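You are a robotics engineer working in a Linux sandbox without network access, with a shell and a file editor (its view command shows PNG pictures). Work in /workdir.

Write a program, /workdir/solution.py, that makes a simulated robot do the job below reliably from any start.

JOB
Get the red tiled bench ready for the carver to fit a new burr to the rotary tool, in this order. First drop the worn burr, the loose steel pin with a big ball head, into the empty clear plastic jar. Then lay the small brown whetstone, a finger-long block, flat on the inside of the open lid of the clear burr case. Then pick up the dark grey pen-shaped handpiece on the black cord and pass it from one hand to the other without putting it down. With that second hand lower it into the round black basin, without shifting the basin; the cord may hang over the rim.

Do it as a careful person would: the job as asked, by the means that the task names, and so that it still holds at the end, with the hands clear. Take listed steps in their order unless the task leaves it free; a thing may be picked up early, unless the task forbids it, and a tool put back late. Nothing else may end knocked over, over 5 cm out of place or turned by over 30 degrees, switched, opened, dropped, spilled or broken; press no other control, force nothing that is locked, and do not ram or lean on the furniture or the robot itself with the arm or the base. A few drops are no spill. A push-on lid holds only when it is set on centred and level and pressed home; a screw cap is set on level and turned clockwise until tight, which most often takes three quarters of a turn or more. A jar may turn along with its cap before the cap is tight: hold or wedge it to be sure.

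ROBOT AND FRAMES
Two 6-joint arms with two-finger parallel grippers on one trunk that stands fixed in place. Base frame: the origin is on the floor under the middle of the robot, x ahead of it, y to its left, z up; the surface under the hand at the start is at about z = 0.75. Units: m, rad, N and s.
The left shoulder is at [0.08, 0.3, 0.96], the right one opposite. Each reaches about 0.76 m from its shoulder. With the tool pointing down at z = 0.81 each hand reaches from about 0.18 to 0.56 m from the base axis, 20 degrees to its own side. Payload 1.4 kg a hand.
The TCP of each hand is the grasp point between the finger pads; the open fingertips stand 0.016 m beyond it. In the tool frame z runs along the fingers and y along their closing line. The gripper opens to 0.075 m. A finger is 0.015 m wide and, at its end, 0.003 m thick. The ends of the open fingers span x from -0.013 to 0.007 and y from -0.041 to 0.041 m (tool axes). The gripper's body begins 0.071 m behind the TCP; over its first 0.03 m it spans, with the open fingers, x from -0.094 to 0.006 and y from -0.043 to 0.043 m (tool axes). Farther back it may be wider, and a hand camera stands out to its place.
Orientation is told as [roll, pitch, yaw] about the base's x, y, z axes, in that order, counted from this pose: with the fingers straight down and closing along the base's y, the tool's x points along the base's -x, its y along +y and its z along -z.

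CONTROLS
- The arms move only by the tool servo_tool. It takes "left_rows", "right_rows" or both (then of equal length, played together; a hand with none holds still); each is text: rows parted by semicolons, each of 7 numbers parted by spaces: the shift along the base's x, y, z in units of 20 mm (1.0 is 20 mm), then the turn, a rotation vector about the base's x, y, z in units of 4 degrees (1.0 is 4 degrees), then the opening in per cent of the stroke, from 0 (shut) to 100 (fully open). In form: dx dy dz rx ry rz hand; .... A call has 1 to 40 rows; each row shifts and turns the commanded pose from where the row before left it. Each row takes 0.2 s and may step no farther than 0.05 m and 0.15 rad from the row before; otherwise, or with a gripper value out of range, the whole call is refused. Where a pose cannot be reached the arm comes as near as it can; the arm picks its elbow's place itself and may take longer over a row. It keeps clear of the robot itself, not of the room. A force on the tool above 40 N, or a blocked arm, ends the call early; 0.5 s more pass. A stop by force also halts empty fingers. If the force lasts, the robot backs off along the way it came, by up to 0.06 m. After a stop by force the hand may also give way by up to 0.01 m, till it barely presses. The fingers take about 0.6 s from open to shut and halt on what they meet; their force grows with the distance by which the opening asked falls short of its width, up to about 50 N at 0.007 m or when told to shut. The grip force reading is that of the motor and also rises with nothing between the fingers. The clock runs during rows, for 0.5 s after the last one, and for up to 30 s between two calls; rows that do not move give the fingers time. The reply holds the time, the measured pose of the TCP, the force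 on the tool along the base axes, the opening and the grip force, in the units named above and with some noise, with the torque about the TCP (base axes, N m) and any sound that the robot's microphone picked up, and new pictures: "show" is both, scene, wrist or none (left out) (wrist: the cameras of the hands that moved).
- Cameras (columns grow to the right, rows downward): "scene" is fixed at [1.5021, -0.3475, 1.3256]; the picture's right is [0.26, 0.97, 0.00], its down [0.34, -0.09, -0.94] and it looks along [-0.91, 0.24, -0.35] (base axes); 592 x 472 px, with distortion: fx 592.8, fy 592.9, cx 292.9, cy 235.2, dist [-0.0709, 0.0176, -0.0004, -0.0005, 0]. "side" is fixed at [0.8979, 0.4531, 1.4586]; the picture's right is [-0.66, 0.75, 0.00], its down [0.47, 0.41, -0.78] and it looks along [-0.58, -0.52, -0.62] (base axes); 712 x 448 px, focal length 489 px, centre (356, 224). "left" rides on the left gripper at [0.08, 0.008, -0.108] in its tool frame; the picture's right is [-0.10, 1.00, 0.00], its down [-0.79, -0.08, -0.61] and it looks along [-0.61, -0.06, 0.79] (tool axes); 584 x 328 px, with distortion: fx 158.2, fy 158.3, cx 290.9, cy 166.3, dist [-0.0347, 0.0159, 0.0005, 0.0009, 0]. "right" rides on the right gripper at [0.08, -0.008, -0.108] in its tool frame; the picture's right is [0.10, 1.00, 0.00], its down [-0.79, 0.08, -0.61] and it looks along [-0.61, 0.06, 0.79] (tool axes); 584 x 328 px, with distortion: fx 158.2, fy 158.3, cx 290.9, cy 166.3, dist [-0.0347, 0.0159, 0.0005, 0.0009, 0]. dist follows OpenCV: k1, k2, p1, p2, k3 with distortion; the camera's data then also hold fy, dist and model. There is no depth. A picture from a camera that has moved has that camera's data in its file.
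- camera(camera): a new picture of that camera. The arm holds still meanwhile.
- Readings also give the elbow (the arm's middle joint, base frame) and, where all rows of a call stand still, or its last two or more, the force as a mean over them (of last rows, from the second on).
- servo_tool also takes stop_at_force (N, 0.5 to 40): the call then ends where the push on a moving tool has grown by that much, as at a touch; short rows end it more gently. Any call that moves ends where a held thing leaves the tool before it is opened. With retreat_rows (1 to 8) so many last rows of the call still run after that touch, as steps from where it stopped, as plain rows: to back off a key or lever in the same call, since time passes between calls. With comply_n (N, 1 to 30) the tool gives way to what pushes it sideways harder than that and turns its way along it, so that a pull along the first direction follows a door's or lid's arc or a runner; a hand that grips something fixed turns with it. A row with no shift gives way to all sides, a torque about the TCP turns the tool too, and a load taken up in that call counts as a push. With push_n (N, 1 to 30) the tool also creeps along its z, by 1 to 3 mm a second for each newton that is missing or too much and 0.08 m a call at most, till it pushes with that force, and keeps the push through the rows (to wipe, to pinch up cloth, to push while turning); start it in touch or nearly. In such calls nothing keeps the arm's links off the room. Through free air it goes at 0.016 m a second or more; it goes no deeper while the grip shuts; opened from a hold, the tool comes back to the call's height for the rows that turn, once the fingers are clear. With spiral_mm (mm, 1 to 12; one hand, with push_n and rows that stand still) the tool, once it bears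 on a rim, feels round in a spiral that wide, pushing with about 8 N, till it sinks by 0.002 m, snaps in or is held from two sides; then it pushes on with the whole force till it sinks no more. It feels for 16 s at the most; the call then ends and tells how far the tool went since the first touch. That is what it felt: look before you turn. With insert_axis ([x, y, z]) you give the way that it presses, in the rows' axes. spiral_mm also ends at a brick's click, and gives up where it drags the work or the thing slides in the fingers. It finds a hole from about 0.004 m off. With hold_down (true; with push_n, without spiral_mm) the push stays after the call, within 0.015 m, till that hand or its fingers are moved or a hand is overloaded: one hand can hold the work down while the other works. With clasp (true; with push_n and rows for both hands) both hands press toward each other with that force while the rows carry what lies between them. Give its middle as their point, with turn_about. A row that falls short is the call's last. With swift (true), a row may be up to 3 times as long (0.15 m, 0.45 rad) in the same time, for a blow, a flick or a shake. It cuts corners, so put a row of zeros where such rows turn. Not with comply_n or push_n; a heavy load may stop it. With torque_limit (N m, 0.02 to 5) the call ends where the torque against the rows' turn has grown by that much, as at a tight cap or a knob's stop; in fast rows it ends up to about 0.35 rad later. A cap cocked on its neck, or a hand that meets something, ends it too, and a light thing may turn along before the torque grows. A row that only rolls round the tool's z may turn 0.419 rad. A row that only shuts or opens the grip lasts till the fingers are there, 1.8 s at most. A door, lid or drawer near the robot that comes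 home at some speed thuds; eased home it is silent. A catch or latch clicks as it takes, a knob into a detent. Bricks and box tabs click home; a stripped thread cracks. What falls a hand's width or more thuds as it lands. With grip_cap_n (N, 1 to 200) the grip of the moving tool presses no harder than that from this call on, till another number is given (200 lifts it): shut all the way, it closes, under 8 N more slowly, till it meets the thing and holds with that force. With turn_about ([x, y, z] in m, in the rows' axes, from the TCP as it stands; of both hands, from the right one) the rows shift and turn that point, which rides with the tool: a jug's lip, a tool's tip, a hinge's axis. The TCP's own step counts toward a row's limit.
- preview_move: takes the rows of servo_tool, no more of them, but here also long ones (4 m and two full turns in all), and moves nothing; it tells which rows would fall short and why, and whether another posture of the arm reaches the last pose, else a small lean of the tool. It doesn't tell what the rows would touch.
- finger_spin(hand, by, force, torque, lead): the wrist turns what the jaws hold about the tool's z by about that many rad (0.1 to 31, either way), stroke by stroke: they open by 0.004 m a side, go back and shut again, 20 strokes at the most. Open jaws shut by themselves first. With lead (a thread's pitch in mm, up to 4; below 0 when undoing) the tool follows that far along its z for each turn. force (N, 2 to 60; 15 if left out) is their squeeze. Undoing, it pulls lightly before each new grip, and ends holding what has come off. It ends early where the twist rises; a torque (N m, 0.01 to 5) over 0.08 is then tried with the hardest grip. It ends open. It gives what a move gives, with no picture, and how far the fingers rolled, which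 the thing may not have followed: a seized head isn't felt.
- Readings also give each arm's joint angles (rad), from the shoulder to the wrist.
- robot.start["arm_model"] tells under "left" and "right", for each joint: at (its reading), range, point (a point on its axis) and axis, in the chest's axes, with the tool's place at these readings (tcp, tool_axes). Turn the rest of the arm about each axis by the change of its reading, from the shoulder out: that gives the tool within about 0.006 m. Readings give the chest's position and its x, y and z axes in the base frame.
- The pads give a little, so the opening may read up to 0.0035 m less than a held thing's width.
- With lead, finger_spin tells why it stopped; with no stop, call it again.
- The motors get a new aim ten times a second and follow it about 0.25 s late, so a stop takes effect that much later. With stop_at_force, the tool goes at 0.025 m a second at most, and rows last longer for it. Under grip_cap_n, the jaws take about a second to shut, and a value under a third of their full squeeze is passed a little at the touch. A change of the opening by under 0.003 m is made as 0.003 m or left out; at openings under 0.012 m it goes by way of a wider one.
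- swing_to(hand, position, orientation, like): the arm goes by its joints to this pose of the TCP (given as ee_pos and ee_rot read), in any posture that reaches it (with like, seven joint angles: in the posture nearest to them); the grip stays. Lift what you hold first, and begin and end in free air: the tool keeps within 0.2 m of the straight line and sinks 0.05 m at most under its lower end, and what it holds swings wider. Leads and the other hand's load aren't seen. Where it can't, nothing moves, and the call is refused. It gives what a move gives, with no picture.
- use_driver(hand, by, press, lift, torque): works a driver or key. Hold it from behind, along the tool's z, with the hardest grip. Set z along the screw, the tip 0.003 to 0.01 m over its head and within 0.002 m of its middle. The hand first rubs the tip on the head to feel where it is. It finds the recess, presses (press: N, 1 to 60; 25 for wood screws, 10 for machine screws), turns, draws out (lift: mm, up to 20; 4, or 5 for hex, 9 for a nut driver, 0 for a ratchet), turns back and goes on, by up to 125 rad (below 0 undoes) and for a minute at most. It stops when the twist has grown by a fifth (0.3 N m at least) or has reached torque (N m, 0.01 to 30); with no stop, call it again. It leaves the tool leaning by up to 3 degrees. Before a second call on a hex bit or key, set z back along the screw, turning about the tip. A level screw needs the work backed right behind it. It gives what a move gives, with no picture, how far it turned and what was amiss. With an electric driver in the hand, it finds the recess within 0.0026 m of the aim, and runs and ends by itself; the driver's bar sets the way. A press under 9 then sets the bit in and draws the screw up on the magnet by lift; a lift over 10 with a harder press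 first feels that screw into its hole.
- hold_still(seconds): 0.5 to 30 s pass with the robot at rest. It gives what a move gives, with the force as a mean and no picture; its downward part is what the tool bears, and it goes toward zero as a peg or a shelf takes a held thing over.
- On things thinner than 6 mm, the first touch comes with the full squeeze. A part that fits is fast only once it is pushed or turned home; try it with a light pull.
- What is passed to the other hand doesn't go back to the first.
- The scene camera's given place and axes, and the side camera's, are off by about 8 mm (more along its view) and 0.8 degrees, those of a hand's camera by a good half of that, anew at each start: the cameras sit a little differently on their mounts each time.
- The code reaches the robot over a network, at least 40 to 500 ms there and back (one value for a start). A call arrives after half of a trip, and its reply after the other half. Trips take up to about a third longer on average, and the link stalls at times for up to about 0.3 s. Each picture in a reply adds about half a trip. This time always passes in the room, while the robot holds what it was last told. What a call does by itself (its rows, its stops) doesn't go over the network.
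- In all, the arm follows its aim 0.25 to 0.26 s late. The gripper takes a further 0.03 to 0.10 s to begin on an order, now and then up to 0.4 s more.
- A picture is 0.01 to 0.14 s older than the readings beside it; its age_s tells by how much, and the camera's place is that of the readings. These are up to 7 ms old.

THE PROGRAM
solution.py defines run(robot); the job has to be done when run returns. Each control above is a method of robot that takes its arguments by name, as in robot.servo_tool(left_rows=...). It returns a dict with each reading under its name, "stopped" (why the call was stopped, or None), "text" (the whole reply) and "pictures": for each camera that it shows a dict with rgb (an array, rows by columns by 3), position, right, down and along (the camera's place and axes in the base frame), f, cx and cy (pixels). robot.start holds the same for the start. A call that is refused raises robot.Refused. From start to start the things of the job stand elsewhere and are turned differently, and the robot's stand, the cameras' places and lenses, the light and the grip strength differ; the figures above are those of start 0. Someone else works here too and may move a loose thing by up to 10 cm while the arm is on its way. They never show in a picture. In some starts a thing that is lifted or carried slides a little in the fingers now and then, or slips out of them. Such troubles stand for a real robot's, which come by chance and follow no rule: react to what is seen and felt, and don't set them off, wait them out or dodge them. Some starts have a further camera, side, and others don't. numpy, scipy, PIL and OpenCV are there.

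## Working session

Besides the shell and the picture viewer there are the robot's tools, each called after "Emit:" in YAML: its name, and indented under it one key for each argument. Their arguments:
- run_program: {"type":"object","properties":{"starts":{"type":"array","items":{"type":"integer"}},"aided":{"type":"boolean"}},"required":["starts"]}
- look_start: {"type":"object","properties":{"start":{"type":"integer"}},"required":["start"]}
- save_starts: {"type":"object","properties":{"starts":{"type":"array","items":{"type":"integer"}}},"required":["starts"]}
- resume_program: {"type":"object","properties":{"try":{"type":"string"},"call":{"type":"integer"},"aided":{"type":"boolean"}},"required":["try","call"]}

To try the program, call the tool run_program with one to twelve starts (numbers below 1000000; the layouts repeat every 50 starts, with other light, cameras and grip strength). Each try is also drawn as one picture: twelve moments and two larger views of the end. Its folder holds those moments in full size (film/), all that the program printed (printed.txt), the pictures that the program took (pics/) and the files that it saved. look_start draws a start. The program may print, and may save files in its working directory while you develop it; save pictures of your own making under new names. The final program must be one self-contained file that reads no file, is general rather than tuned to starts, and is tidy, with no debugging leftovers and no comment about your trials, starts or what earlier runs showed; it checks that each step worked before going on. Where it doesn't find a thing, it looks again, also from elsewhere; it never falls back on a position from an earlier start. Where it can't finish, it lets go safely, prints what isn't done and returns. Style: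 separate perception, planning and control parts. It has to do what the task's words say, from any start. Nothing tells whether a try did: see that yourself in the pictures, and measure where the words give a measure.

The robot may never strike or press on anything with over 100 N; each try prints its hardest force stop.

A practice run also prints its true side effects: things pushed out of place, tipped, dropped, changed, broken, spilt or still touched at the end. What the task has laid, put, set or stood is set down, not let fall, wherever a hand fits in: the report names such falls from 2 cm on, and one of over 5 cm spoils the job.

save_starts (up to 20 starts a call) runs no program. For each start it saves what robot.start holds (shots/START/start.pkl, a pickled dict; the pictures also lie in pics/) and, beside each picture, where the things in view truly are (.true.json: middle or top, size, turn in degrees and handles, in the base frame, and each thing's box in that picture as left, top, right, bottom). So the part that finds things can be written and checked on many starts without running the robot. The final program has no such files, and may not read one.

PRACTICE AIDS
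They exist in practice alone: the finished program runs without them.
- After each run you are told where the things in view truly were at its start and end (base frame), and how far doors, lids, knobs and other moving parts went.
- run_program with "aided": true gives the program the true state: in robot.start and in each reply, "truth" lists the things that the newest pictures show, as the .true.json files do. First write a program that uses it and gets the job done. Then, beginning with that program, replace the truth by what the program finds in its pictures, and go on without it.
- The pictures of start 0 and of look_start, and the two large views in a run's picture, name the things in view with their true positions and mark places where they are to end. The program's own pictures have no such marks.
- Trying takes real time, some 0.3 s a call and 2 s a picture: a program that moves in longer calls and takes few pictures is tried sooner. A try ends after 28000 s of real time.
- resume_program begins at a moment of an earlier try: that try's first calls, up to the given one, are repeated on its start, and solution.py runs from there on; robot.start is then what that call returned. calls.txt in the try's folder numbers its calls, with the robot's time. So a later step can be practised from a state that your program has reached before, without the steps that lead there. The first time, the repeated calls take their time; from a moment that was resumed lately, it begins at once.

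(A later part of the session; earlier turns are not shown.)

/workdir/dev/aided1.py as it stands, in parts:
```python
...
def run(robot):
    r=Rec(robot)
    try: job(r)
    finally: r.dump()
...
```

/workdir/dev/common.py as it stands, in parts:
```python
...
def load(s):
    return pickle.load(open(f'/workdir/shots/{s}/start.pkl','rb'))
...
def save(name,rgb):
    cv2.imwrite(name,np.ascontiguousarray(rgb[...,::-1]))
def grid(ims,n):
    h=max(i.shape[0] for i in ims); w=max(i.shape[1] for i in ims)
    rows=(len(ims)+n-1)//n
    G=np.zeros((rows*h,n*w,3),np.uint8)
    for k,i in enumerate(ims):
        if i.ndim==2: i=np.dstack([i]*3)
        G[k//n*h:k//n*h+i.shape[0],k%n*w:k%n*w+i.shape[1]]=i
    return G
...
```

View /workdir/runs/004_start1/film.png

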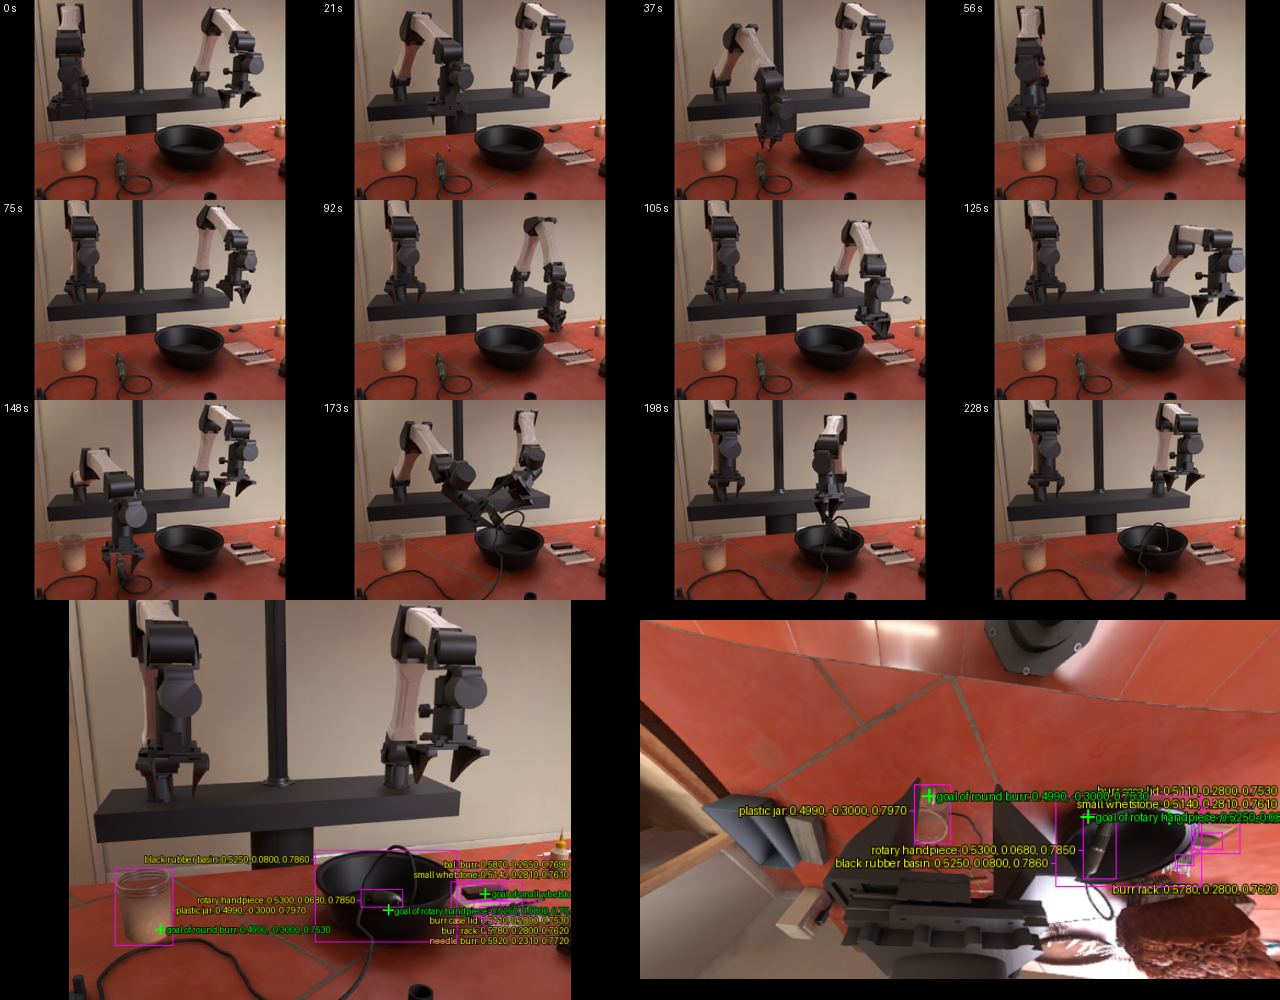

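```bash
cd /workdir/dev; head -c 1500 ../runs/004_start1/printed.txt; echo; head -c 1500 ../runs/004_start19/printed.txt; cat >> common.py <<'E'

def log(run):
    if isinstance(run,str) and not run.startswith('/'): run=glob.glob(f'/workdir/runs/{run}')[0]
    return pickle.load(open(run+'/log.pkl','rb'))
def shots(run):
    out=[]
    for i,(n,k,o) in enumerate(log(run)):
        if i==0: continue
        for c,p in o.get('pictures',{}).items(): out.append((i,k.get('tag',''),c,p,k.get('reading',o),o))
    return out
def label(im,t):
    im=im.copy(); cv2.putText(im,t,(5,18),0,0.55,(255,255,0),2); return im
E
python3 -c "
from common import *
S=shots('004_start1')
sel=[label(p['rgb'],f'{i} {c} {t}') for i,t,c,p,r,o in S if c in('left','right') and t.split()[0] in('pen','take','basin')]
print(len(sel)); save('g1.png',grid(sel,3))
sel=[label(p['rgb'],f'{i} {c} {t}') for i,t,c,p,r,o in S if c not in('left','right')]
save('g2.png',grid(sel,3))
"
```

```text
above burr t 30.6 [ 0.405  -0.1195  0.7888] lag [-2.2 -1.1 -0.4] [ 0.  0. -0.] op 0.0256 0.1 [-1.0, -0.9, 0.3] [-0.05, -0.02, -0.02]
True
touch t 40.3 [ 0.4071 -0.1198  0.7671] lag [3.3 1.6 6.7] [ 0.01 -0.01  0.  ] op 0.0256 0.1 [2.2, 0.6, 3.2] [-0.04, 0.06, -0.07]
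closed t 42.8 [ 0.4075 -0.1175  0.7667] lag [3.7 3.9 6.3] [ 0.02 -0.02  0.  ] op 0.0015 54.9 [2.5, 1.4, 3.1] [-0.02, 0.04, -0.04]
lifted t 44.9 [ 0.3986 -0.1215  0.7873] lag [-5.2 -0.1 -8.1] [0.   0.02 0.  ] op 0.0015 54.7 [1.2, 0.7, -1.5] [0.04, -0.01, 0.02]
in jar t 56.3 [ 0.4972 -0.2999  0.8631] lag [0.2 2.2 7.2] [ 0.  -0.4 -0. ] op 0.0015 54.8 [1.0, 0.0, 1.7] [-0.01, 0.04, 0.0]
burr Thing(xy=array([ 0.495, -0.3  ]), yaw=-0.05235987755982996, score=0.0, height=0.757)
above stone t 79.9 [0.3434 0.3613 0.8017] lag [ 3.1 -0.8  2.6] [-0.    0.   -1.03] op 0.055 0.0 [0.5, -0.3, 2.2] [0.03, 0.06, 0.04]
True
touch t 89.8 [0.3422 0.3611 0.7654] lag [-2.4  0.   6. ] [-0.01  0.   -1.03] op 0.0548 0.1 [-3.7, -0.7, 5.6] [0.02, -0.17, -0.02]
closed t 92.1 [0.3444 0.3618 0.7651] lag [-0.2  0.7  5.7] [-0.    0.   -1.03] op 0.0273 54.9 [-2.4, -1.1, 4.6] [0.03, 0.02, 0.0]
lifted t 94.4 [0.3408 0.3607 0.796 ] lag [-3.8 -0.4 -3.4] [-0.02  0.01 -1.03] op 0.0273 55.5 [0.0, 0.6, -3.1] [0.06, -0.02, 0.03]
True
touch t 113.5 [0.5115 0.2796 0.7702] lag [2.1 0.5 7.3] [ 0.11  0.   -1.58] op 0.0273 54.4 [-0.4, 0.6, 3.0] [-0.13, 0.08, -0.01]
stone Thing(xy=array([0.514, 0.281]), yaw=-1.6231562043547265, score=0.0, height=0.761)
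above pen t 
above burr t 27.8 [ 0.4549 -0.1705  0.789 ] lag [ 0.2 -1.7  2. ] [-0.  0.  0.] op 0.0259 0.1 [-2.3, -0.8, 0.6] [0.0, -0.04, 0.0]
True
touch t 36.1 [ 0.4562 -0.1697  0.7666] lag [3.1 0.2 8.6] [ 0.01 -0.01 -0.  ] op 0.0259 0.1 [-0.2, -0.2, 2.8] [-0.01, 0.04, 0.01]
closed t 38.3 [ 0.4569 -0.1676  0.7665] lag [3.8 2.3 8.5] [ 0.02 -0.01  0.  ] op 0.0014 58.0 [1.0, 1.2, 1.8] [-0.01, 0.05, -0.01]
lifted t 40.1 [ 0.4484 -0.1711  0.7859] lag [-4.6 -1.2 -7.1] [0.   0.02 0.  ] op 0.0014 58.8 [-0.1, 0.4, -1.6] [0.06, 0.0, 0.01]
in jar t 49.1 [ 0.5474 -0.3507  0.8601] lag [2.2 0.4 7.5] [ 0.   -0.39  0.  ] op 0.0014 58.4 [-0.5, 0.2, 1.6] [-0.02, 0.05, -0.03]
burr Thing(xy=array([ 0.545, -0.352]), yaw=0.17453292519943298, score=0.0, height=0.757)
above stone t 70.7 [0.4002 0.0846 0.8009] lag [ 1.7 -1.4  4. ] [-0.   -0.37 -0.59] op 0.0551 0.0 [-1.5, -0.1, 1.1] [-0.05, 0.07, 0.04]
True
touch t 77.8 [0.3998 0.0844 0.7675] lag [ 2.  -2.2  6.6] [ 0.   -0.37 -0.6 ] op 0.0551 0.0 [-1.3, 1.4, 3.7] [0.07, 0.01, 0.02]
closed t 79.9 [0.4    0.0848 0.7672] lag [ 2.2 -1.8  6.3] [ 0.01 -0.37 -0.6 ] op 0.0274 57.6 [-2.2, 2.1, 2.5] [0.01, 0.08, -0.01]
lifted t 82.0 [0.393  0.0896 0.7922] lag [-4.8  3.  -8.7] [ 0.   -0.34 -0.6 ] op 0.0274 58.4 [0.3, 0.2, -2.9] [-0.02, -0.05, -0.01]
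True
touch t 98.8 [0.5632 0.2299 0.7895] lag [ 3.5  0.5 14.3] [ 0.12  0.   -1.57] op 0.0274 57.9 [5.3, -0.7, 5.4] [-0.22, 0.21, -0.06]
stone Thing(xy=array([0.562, 0.23 ]), yaw=-1.5184364492350666, score=0.0, height=0.761)
above 15
```

View /workdir/dev/g1.png

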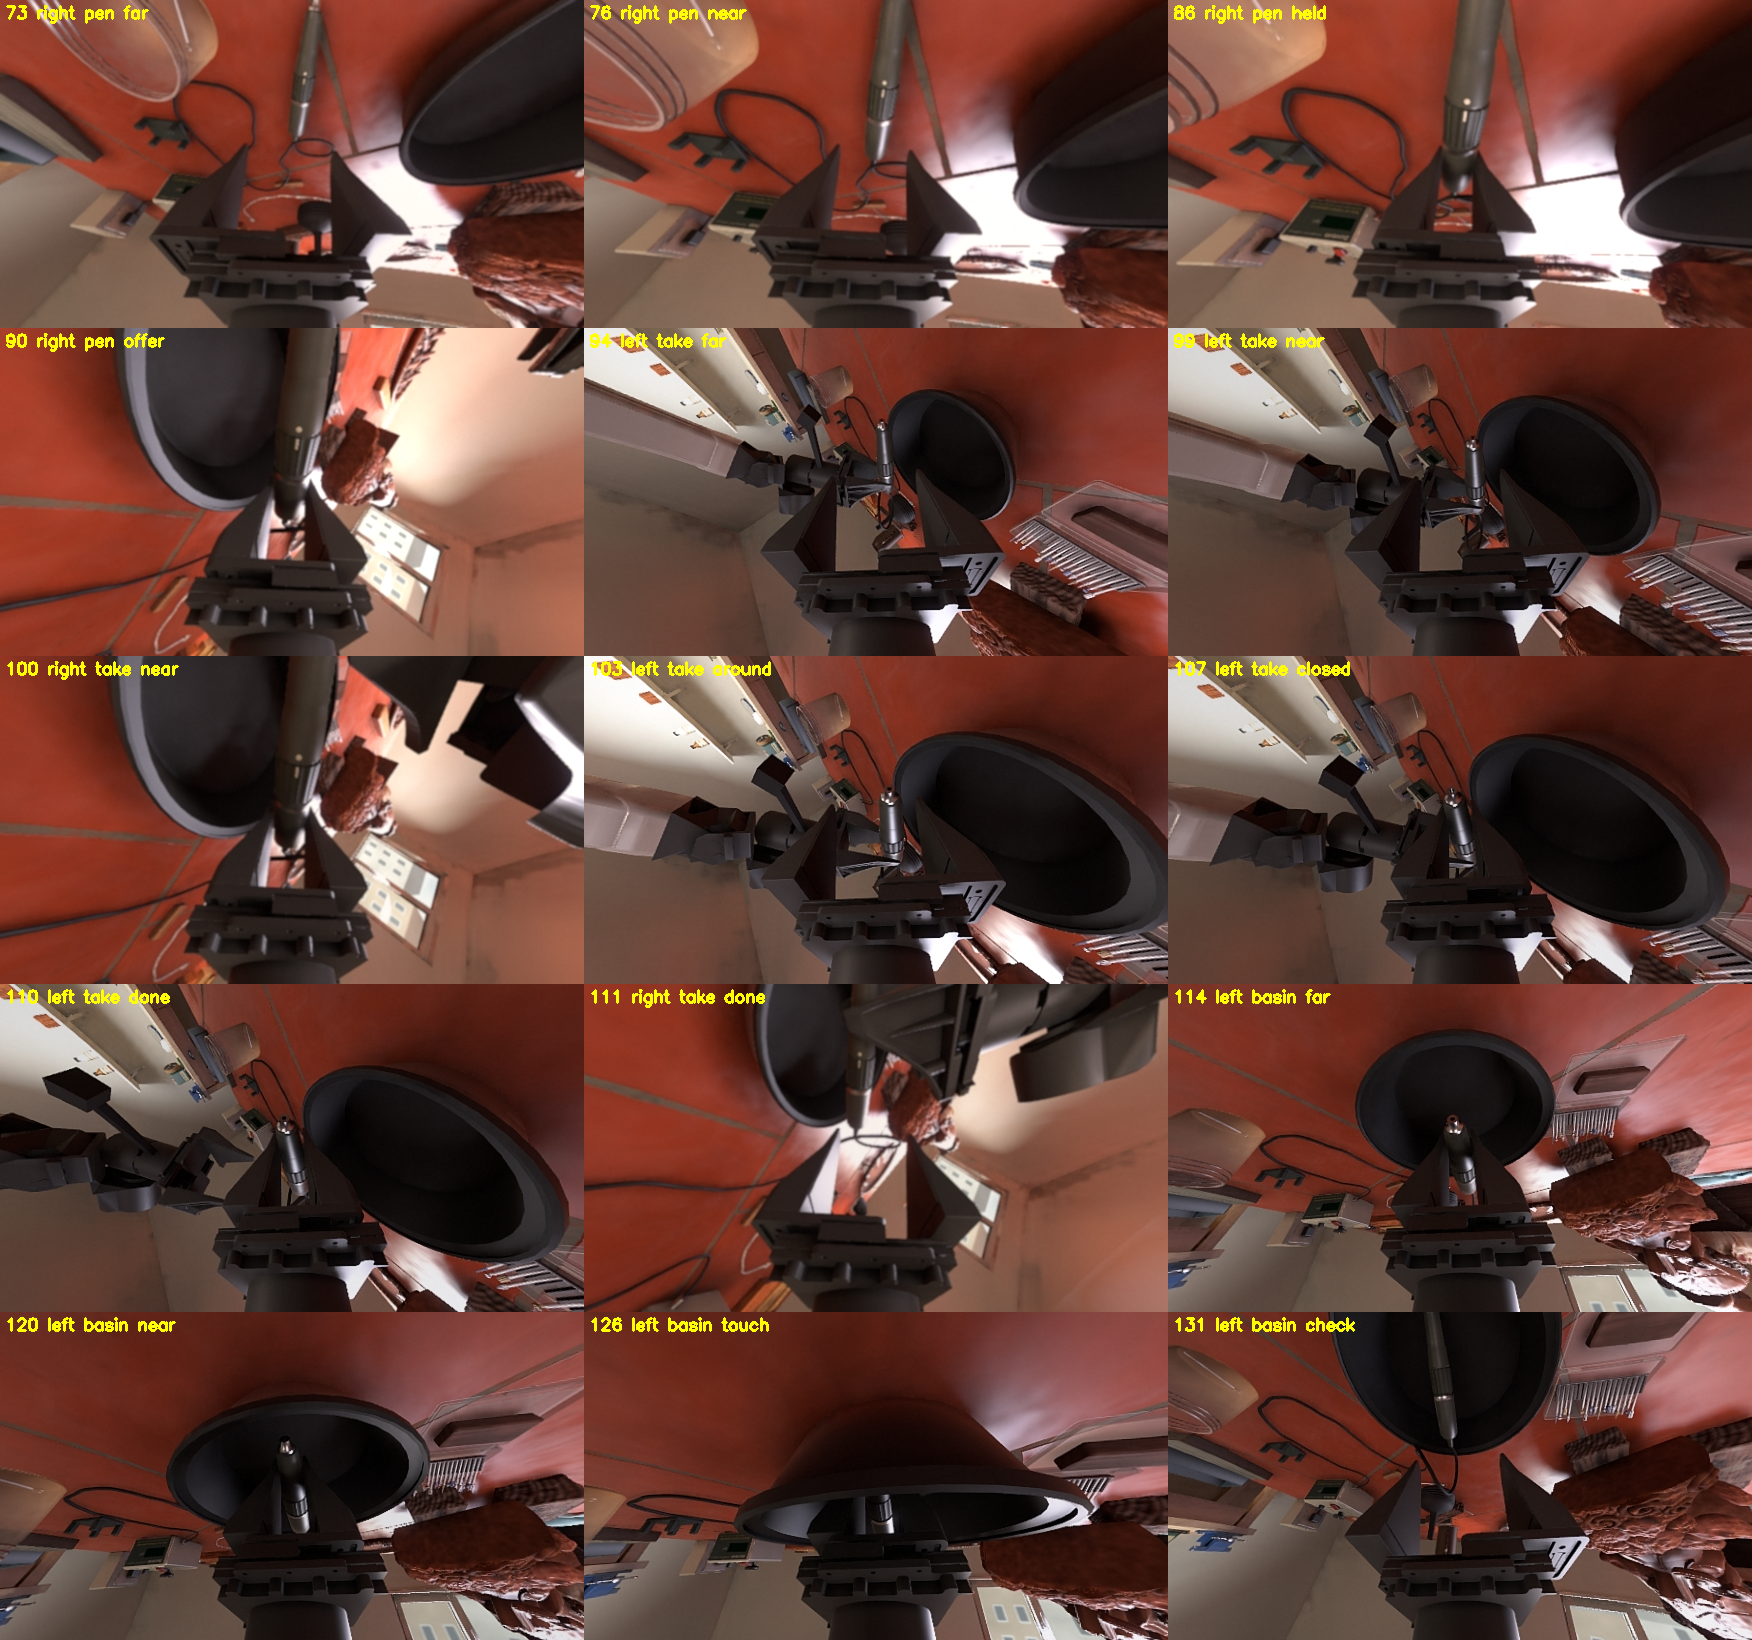

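```bash
cd /workdir/dev; python3 -c "
from common import *
for run in('004_start1','004_start19'):
  L=log(run)
  for i,(n,k,o) in enumerate(L):
    if 'truth' in o and k.get('tag','').split(' ')[0] in('pen','take','basin','offer','around','lid','stone'):
      T={t['name']:t for t in o['truth'] if 'centre' in t}; B={t['name']:t for t in o['truth'] if 'top' in t}
      h=T.get('rotary handpiece',{}); s=T.get('small whetstone',{})
      if k['tag'].split()[0] in('lid','stone'): print(i,k['tag'],s.get('centre'),s.get('yaw'),s.get('tilt'),k['reading']['left_ee_pos'],k['reading']['left_ee_rot'])
      else: print(i,k['tag'],k['camera'],h.get('centre'),h.get('yaw'),h.get('tilt'),h.get('foot_top_z'),B.get('black rubber basin',{}).get('top'),k['reading']['left_ee_pos'],k['reading']['right_ee_pos'])
S=shots('004_start19')
sel=[label(p['rgb'],f'{i} {c} {t}') for i,t,c,p,r,o in S if c in('left',) and t.split()[0] in('stone','lid')]
save('g1.png',grid(sel,3))
"; ls ../runs/004_start19/film
```

```text
42 stone far [0.344, 0.361, 0.757] -59.0 0 [0.3449, 0.3598, 0.8917] [0.009, -0.003, -1.025]
45 stone near [0.344, 0.361, 0.757] -59.0 0 [0.3477, 0.3599, 0.8119] [0.01, -0.004, -1.031]
55 stone held [0.342, 0.361, 0.787] -61.0 1 [0.3408, 0.3607, 0.796] [-0.021, 0.01, -1.03]
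57 lid far [0.515, 0.282, 0.884] -47.0 1 [0.5144, 0.2793, 0.8925] [-0.002, -0.006, -0.791]
60 lid near [0.515, 0.283, 0.798] -92.0 6 [0.5116, 0.2807, 0.8057] [0.105, 0.003, -1.567]
70 lid check [0.514, 0.281, 0.761] -93.0 0 [0.5342, 0.2789, 0.8951] [-0.002, -0.108, -0.01]
73 pen far right [0.54, -0.16, 0.763] -90.0 91 [0.748, 0.778] [0.52, 0.07, 0.754] [0.385, 0.2824, 0.9287] [0.5498, -0.1607, 0.8906]
76 pen near right [0.54, -0.16, 0.763] -90.0 91 [0.748, 0.778] [0.52, 0.07, 0.754] [0.3848, 0.2823, 0.9287] [0.5679, -0.1586, 0.8234]
86 pen held right [0.537, -0.163, 0.798] -90.0 90 [0.784, 0.812] [0.52, 0.07, 0.754] [0.3843, 0.2819, 0.9291] [0.5799, -0.1604, 0.8063]
90 pen offer right [0.498, 0.025, 0.882] -95.0 89 [0.861, 0.903] [0.52, 0.07, 0.754] [0.3842, 0.2819, 0.9292] [0.5299, 0.0183, 0.9009]
91 offer scene [0.498, 0.025, 0.882] -95.0 89 [0.862, 0.903] [0.52, 0.07, 0.754] [0.3842, 0.2819, 0.9292] [0.5299, 0.0183, 0.9009]
92 offer side [0.498, 0.025, 0.883] -95.0 89 [0.862, 0.903] [0.52, 0.07, 0.754] [0.3842, 0.2819, 0.9292] [0.5299, 0.0183, 0.9009]
94 take far left [0.498, 0.026, 0.883] -95.0 89 [0.862, 0.904] [0.52, 0.07, 0.754] [0.4202, 0.0981, 0.951] [0.53, 0.0188, 0.9019]
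99 take near left [0.498, 0.026, 0.884] -94.0 89 [0.863, 0.905] [0.52, 0.07, 0.754] [0.4379, 0.0516, 0.9229] [0.5303, 0.0192, 0.9027]
100 take near right [0.498, 0.026, 0.884] -94.0 89 [0.864, 0.905] [0.52, 0.07, 0.754] [0.4379, 0.0516, 0.9229] [0.5303, 0.0192, 0.9027]
103 take around left [0.498, 0.026, 0.885] -94.0 89 [0.864, 0.905] [0.52, 0.07, 0.754] [0.4526, 0.0182, 0.8976] [0.5302, 0.0195, 0.9033]
104 around scene [0.498, 0.026, 0.885] -94.0 89 [0.864, 0.905] [0.52, 0.07, 0.754] [0.4526, 0.0182, 0.8976] [0.5302, 0.0195, 0.9033]
105 around side [0.498, 0.026, 0.885] -94.0 89 [0.864, 0.905] [0.52, 0.07, 0.754] [0.4526, 0.0182, 0.8976] [0.5302, 0.0195, 0.9033]
107 take closed left [0.499, 0.024, 0.887] -94.0 88 [0.865, 0.909] [0.52, 0.07, 0.754] [0.4535, 0.0219, 0.8898] [0.5304, 0.0184, 0.9047]
110 take done left [0.497, 0.021, 0.887] -94.0 89 [0.866, 0.909] [0.52, 0.07, 0.754] [0.4522, 0.0191, 0.89] [0.514, -0.0378, 0.9641]
111 take done right [0.497, 0.021, 0.887] -94.0 89 [0.866, 0.909] [0.52, 0.07, 0.754] [0.4522, 0.0191, 0.89] [0.514, -0.0378, 0.9641]
114 basin far left [0.516, 0.076, 0.867] 104.0 85 [0.842, 0.892] [0.52, 0.07, 0.754] [0.4712, 0.075, 0.8704] [0.3575, -0.2476, 0.9504]
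115 basin scene [0.516, 0.076, 0.867] 104.0 85 [0.841, 0.892] [0.52, 0.07, 0.754] [0.4712, 0.075, 0.8704] [0.3575, -0.2476, 0.9504]
120 basin near left [0.522, 0.071, 0.813] 73.0 95 [0.788, 0.839] [0.522, 0.073, 0.754] [0.4779, 0.0711, 0.811] [0.3573, -0.2478, 0.9504]
126 basin touch left [0.531, 0.067, 0.784] 38.0 110 [0.741, 0.828] [0.525, 0.08, 0.754] [0.4876, 0.0656, 0.7727] [0.357, -0.2483, 0.9506]
131 basin check left [0.53, 0.068, 0.785] 37.0 111 [0.741, 0.829] [0.525, 0.08, 0.754] [0.5416, 0.1011, 0.9255] [0.3568, -0.2484, 0.9507]
42 stone far [0.405, 0.081, 0.757] -34.0 0 [0.3998, 0.0847, 0.8891] [-0.009, -0.372, -0.581]
45 stone near [0.405, 0.081, 0.757] -34.0 0 [0.402, 0.0824, 0.812] [-0.005, -0.375, -0.588]
54 stone held [0.398, 0.087, 0.781] -34.0 2 [0.393, 0.0896, 0.7922] [0.005, -0.339, -0.597]
56 lid far [0.567, 0.224, 0.88] -43.0 12 [0.562, 0.2276, 0.8934] [0.12, -0.171, -0.794]
61 lid near [0.56, 0.229, 0.788] -87.0 21 [0.5612, 0.2306, 0.8026] [0.099, 0.007, -1.576]
69 lid check [0.562, 0.23, 0.761] -87.0 0 [0.5832, 0.2287, 0.8882] [-0.042, -0.337, 0.003]
72 pen far right [0.59, -0.21, 0.763] -90.0 91 [0.748, 0.778] [0.57, 0.02, 0.754] [0.385, 0.2762, 0.928] [0.6029, -0.2116, 0.8932]
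75 pen near right [0.59, -0.21, 0.763] -90.0 91 [0.748, 0.778] [0.57, 0.02, 0.754] [0.3849, 0.2763, 0.928] [0.6133, -0.2103, 0.8214]
86 pen held right [0.578, -0.212, 0.78] -87.0 87 [0.762, 0.798] [0.57, 0.02, 0.754] [0.3846, 0.2765, 0.9276] [0.6216, -0.2109, 0.7839]
90 pen offer right [0.54, -0.03, 0.89] -86.0 92 [0.868, 0.912] [0.57, 0.02, 0.754] [0.3844, 0.2766, 0.9277] [0.5814, -0.0308, 0.9007]
91 offer scene [0.54, -0.03, 0.89] -86.0 92 [0.868, 0.912] [0.57, 0.02, 0.754] [0.3844, 0.2766, 0.9277] [0.5814, -0.0308, 0.9007]
92 offer side [0.54, -0.03, 0.89] -86.0 92 [0.868, 0.912] [0.57, 0.02, 0.754] [0.3844, 0.2766, 0.9277] [0.5814, -0.0308, 0.9007]
94 take far left [0.54, -0.029, 0.89] -86.0 92 [0.868, 0.913] [0.57, 0.02, 0.754] [0.4712, 0.0455, 0.9566] [0.5814, -0.0305, 0.9012]
97 take near left [0.54, -0.029, 0.891] -86.0 92 [0.868, 0.913] [0.57, 0.02, 0.754] [0.4879, 0.0014, 0.9228] [0.5813, -0.0303, 0.9017]
98 take near right [0.54, -0.029, 0.891] -86.0 92 [0.868, 0.913] [0.57, 0.02, 0.754] [0.4879, 0.0014, 0.9228] [0.5813, -0.0303, 0.9017]
100 take around left [0.54, -0.029, 0.891] -86.0 92 [0.868, 0.913] [0.57, 0.02, 0.754] [0.5013, -0.0318, 0.897] [0.5813, -0.0301, 0.902]
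101 around scene [0.54, -0.029, 0.891] -86.0 92 [0.868, 0.913] [0.57, 0.02, 0.754] [0.5013, -0.0318, 0.897] [0.5813, -0.0301, 0.902]
102 around side [0.54, -0.029, 0.891] -86.0 92 [0.868, 0.913] [0.57, 0.02, 0.754] [0.5013, -0.0318, 0.897] [0.5813, -0.0301, 0.902]
104 take closed left [0.54, -0.03, 0.892] -86.0 92 [0.869, 0.914] [0.57, 0.02, 0.754] [0.5022, -0.03, 0.8932] [0.5817, -0.0305, 0.9024]
107 take done left [0.537, -0.031, 0.886] -87.0 91 [0.865, 0.907] [0.57, 0.02, 0.754] [0.4994, -0.0308, 0.888] [0.5542, -0.0841, 0.9627]
108 take done right [0.537, -0.031, 0.886] -87.0 91 [0.865, 0.906] [0.57, 0.02, 0.754] [0.4994, -0.0308, 0.888] [0.5542, -0.0841, 0.9627]
111 basin far left [0.562, 0.026, 0.858] 78.0 93 [0.835, 0.88] [0.57, 0.02, 0.754] [0.522, 0.0235, 0.8668] [0.3618, -0.2499, 0.9513]
112 basin scene [0.562, 0.026, 0.858] 78.0 93 [0.835, 0.88] [0.57, 0.02, 0.754] [0.522, 0.0235, 0.8668] [0.3618, -0.2499, 0.9513]
117 basin near left [0.567, 0.022, 0.8] 63.0 100 [0.769, 0.831] [0.571, 0.023, 0.754] [0.5285, 0.0206, 0.8073] [0.3615, -0.2497, 0.9513]
121 basin touch left [0.572, 0.021, 0.783] 44.0 109 [0.741, 0.826] [0.571, 0.023, 0.754] [0.5335, 0.0181, 0.7845] [0.3613, -0.2496, 0.9515]
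126 basin check left [0.571, 0.022, 0.784] 12.0 110 [0.744, 0.824] [0.571, 0.023, 0.754] [0.5906, 0.0506, 0.911] [0.3611, -0.2494, 0.9515]
00_0s.png
01_19s.png
02_31s.png
03_51s.png
04_71s.png
05_82s.png
06_103s.png
07_118s.png
08_143s.png
09_156s.png
10_170s.png
11_195s.png
```

View /workdir/dev/g1.png

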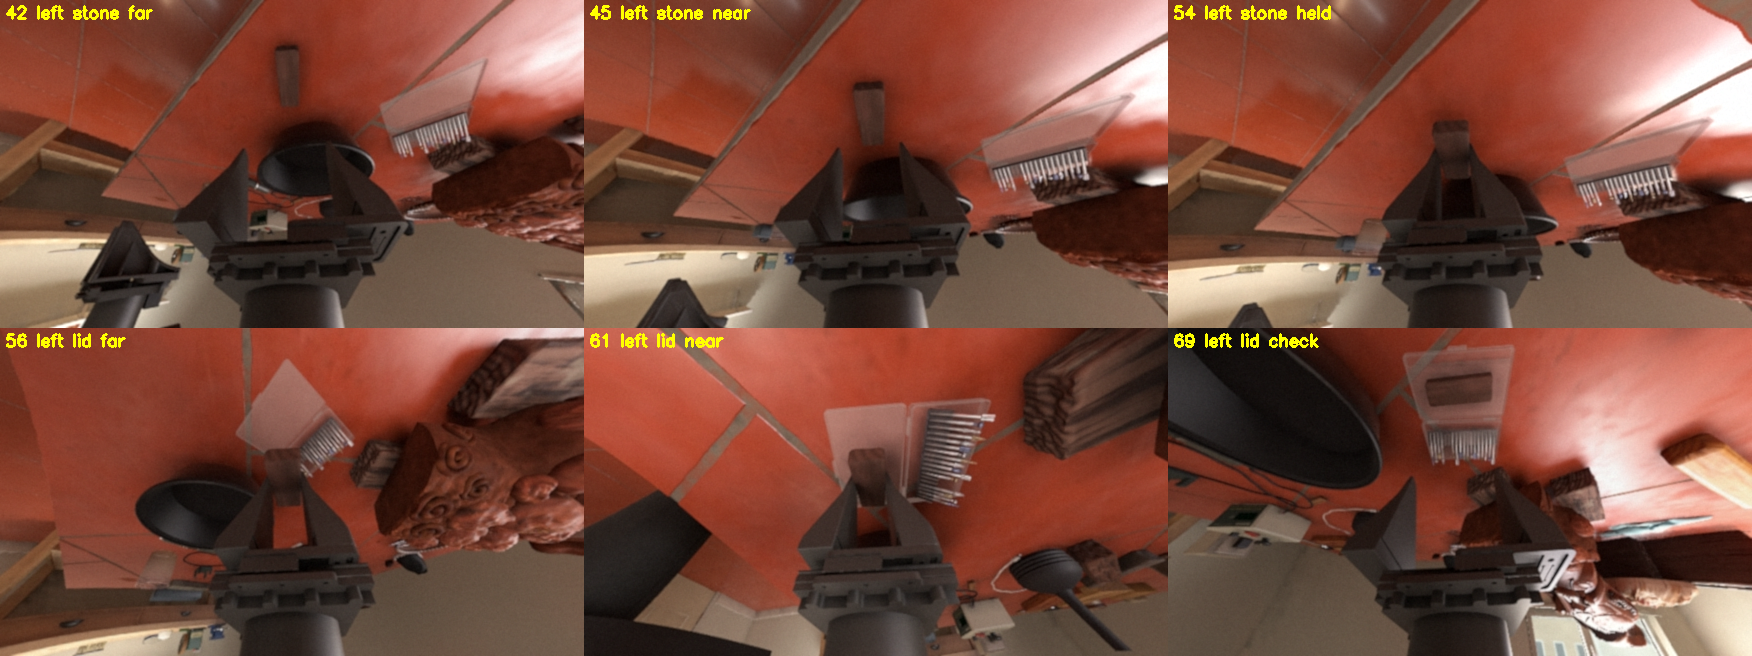

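View /workdir/dev/g2.png

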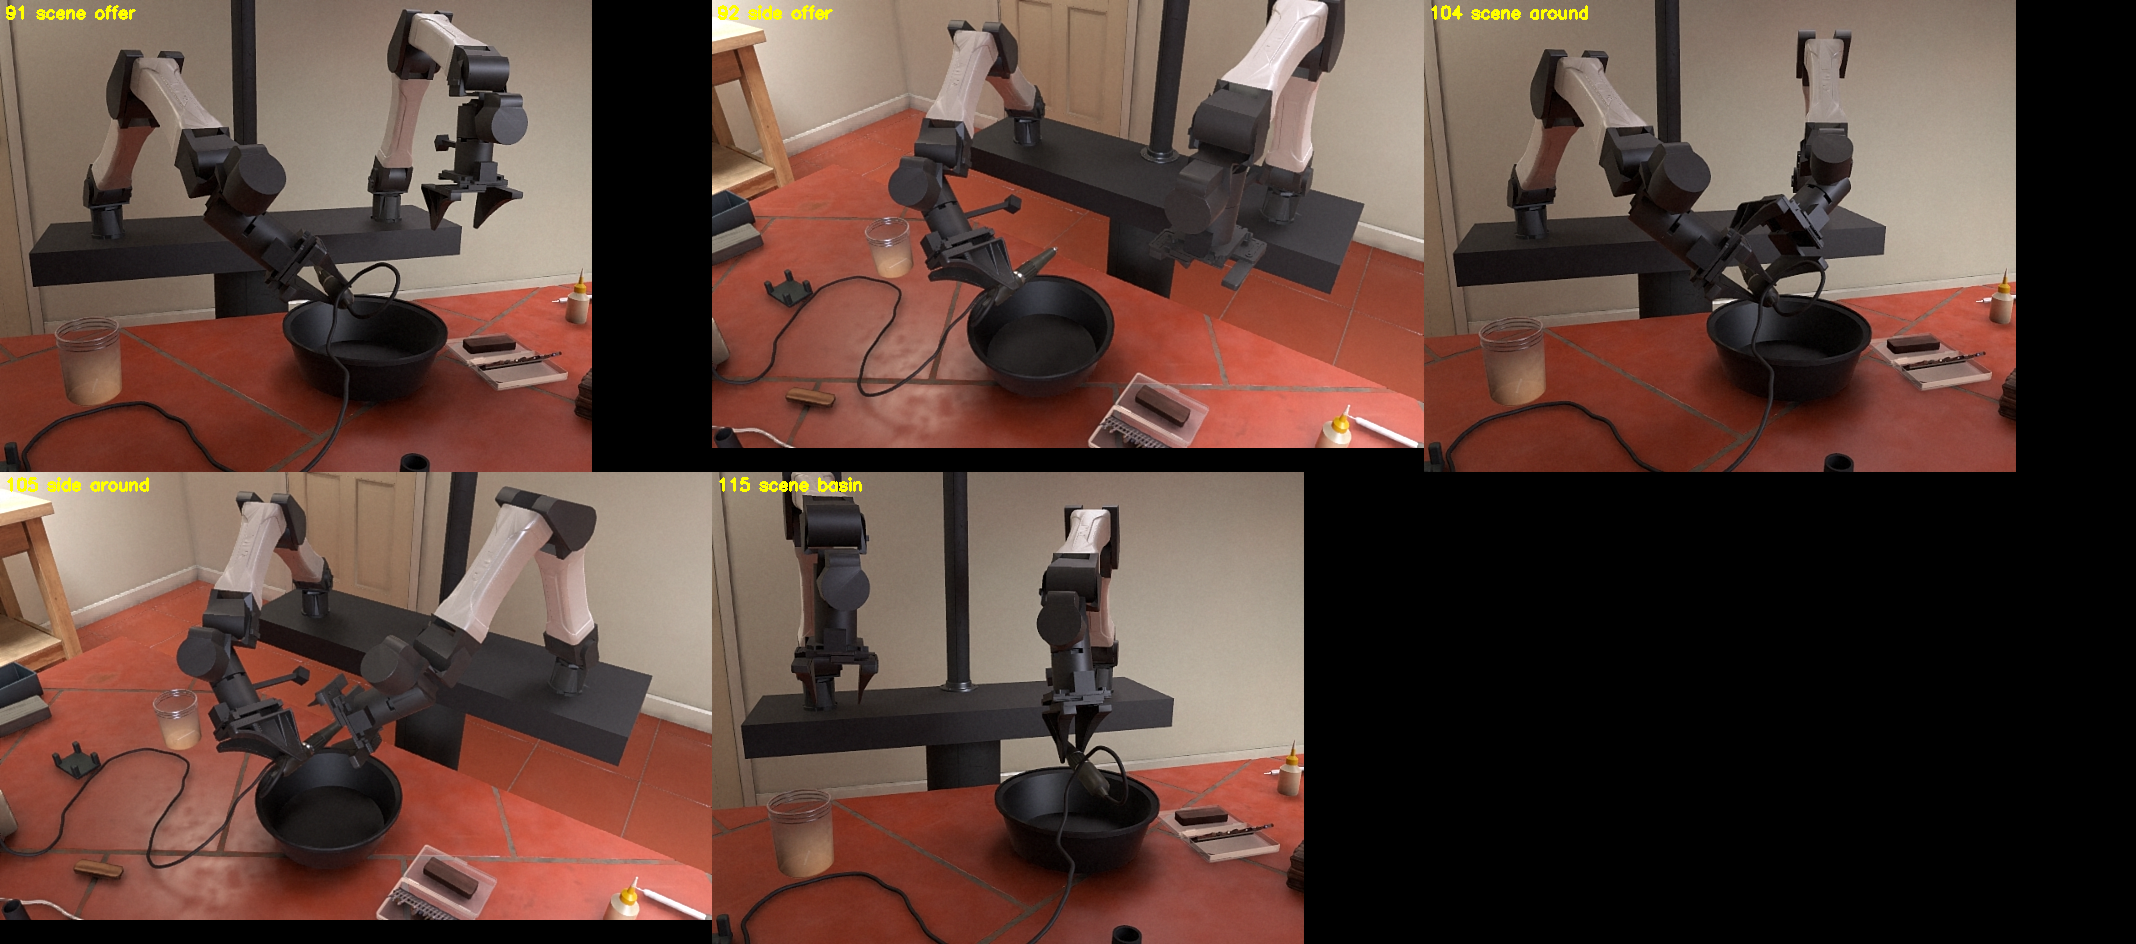

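```bash
cd /workdir/dev; python3 -c "
from common import *
S=shots('004_start19')
sel=[label(p['rgb'],f'{i} {c} {t}') for i,t,c,p,r,o in S if t.split()[0] in('survey1','survey2','burr','jar')]
save('g1.png',grid(sel,3))
"
```

```text
(no output)
```

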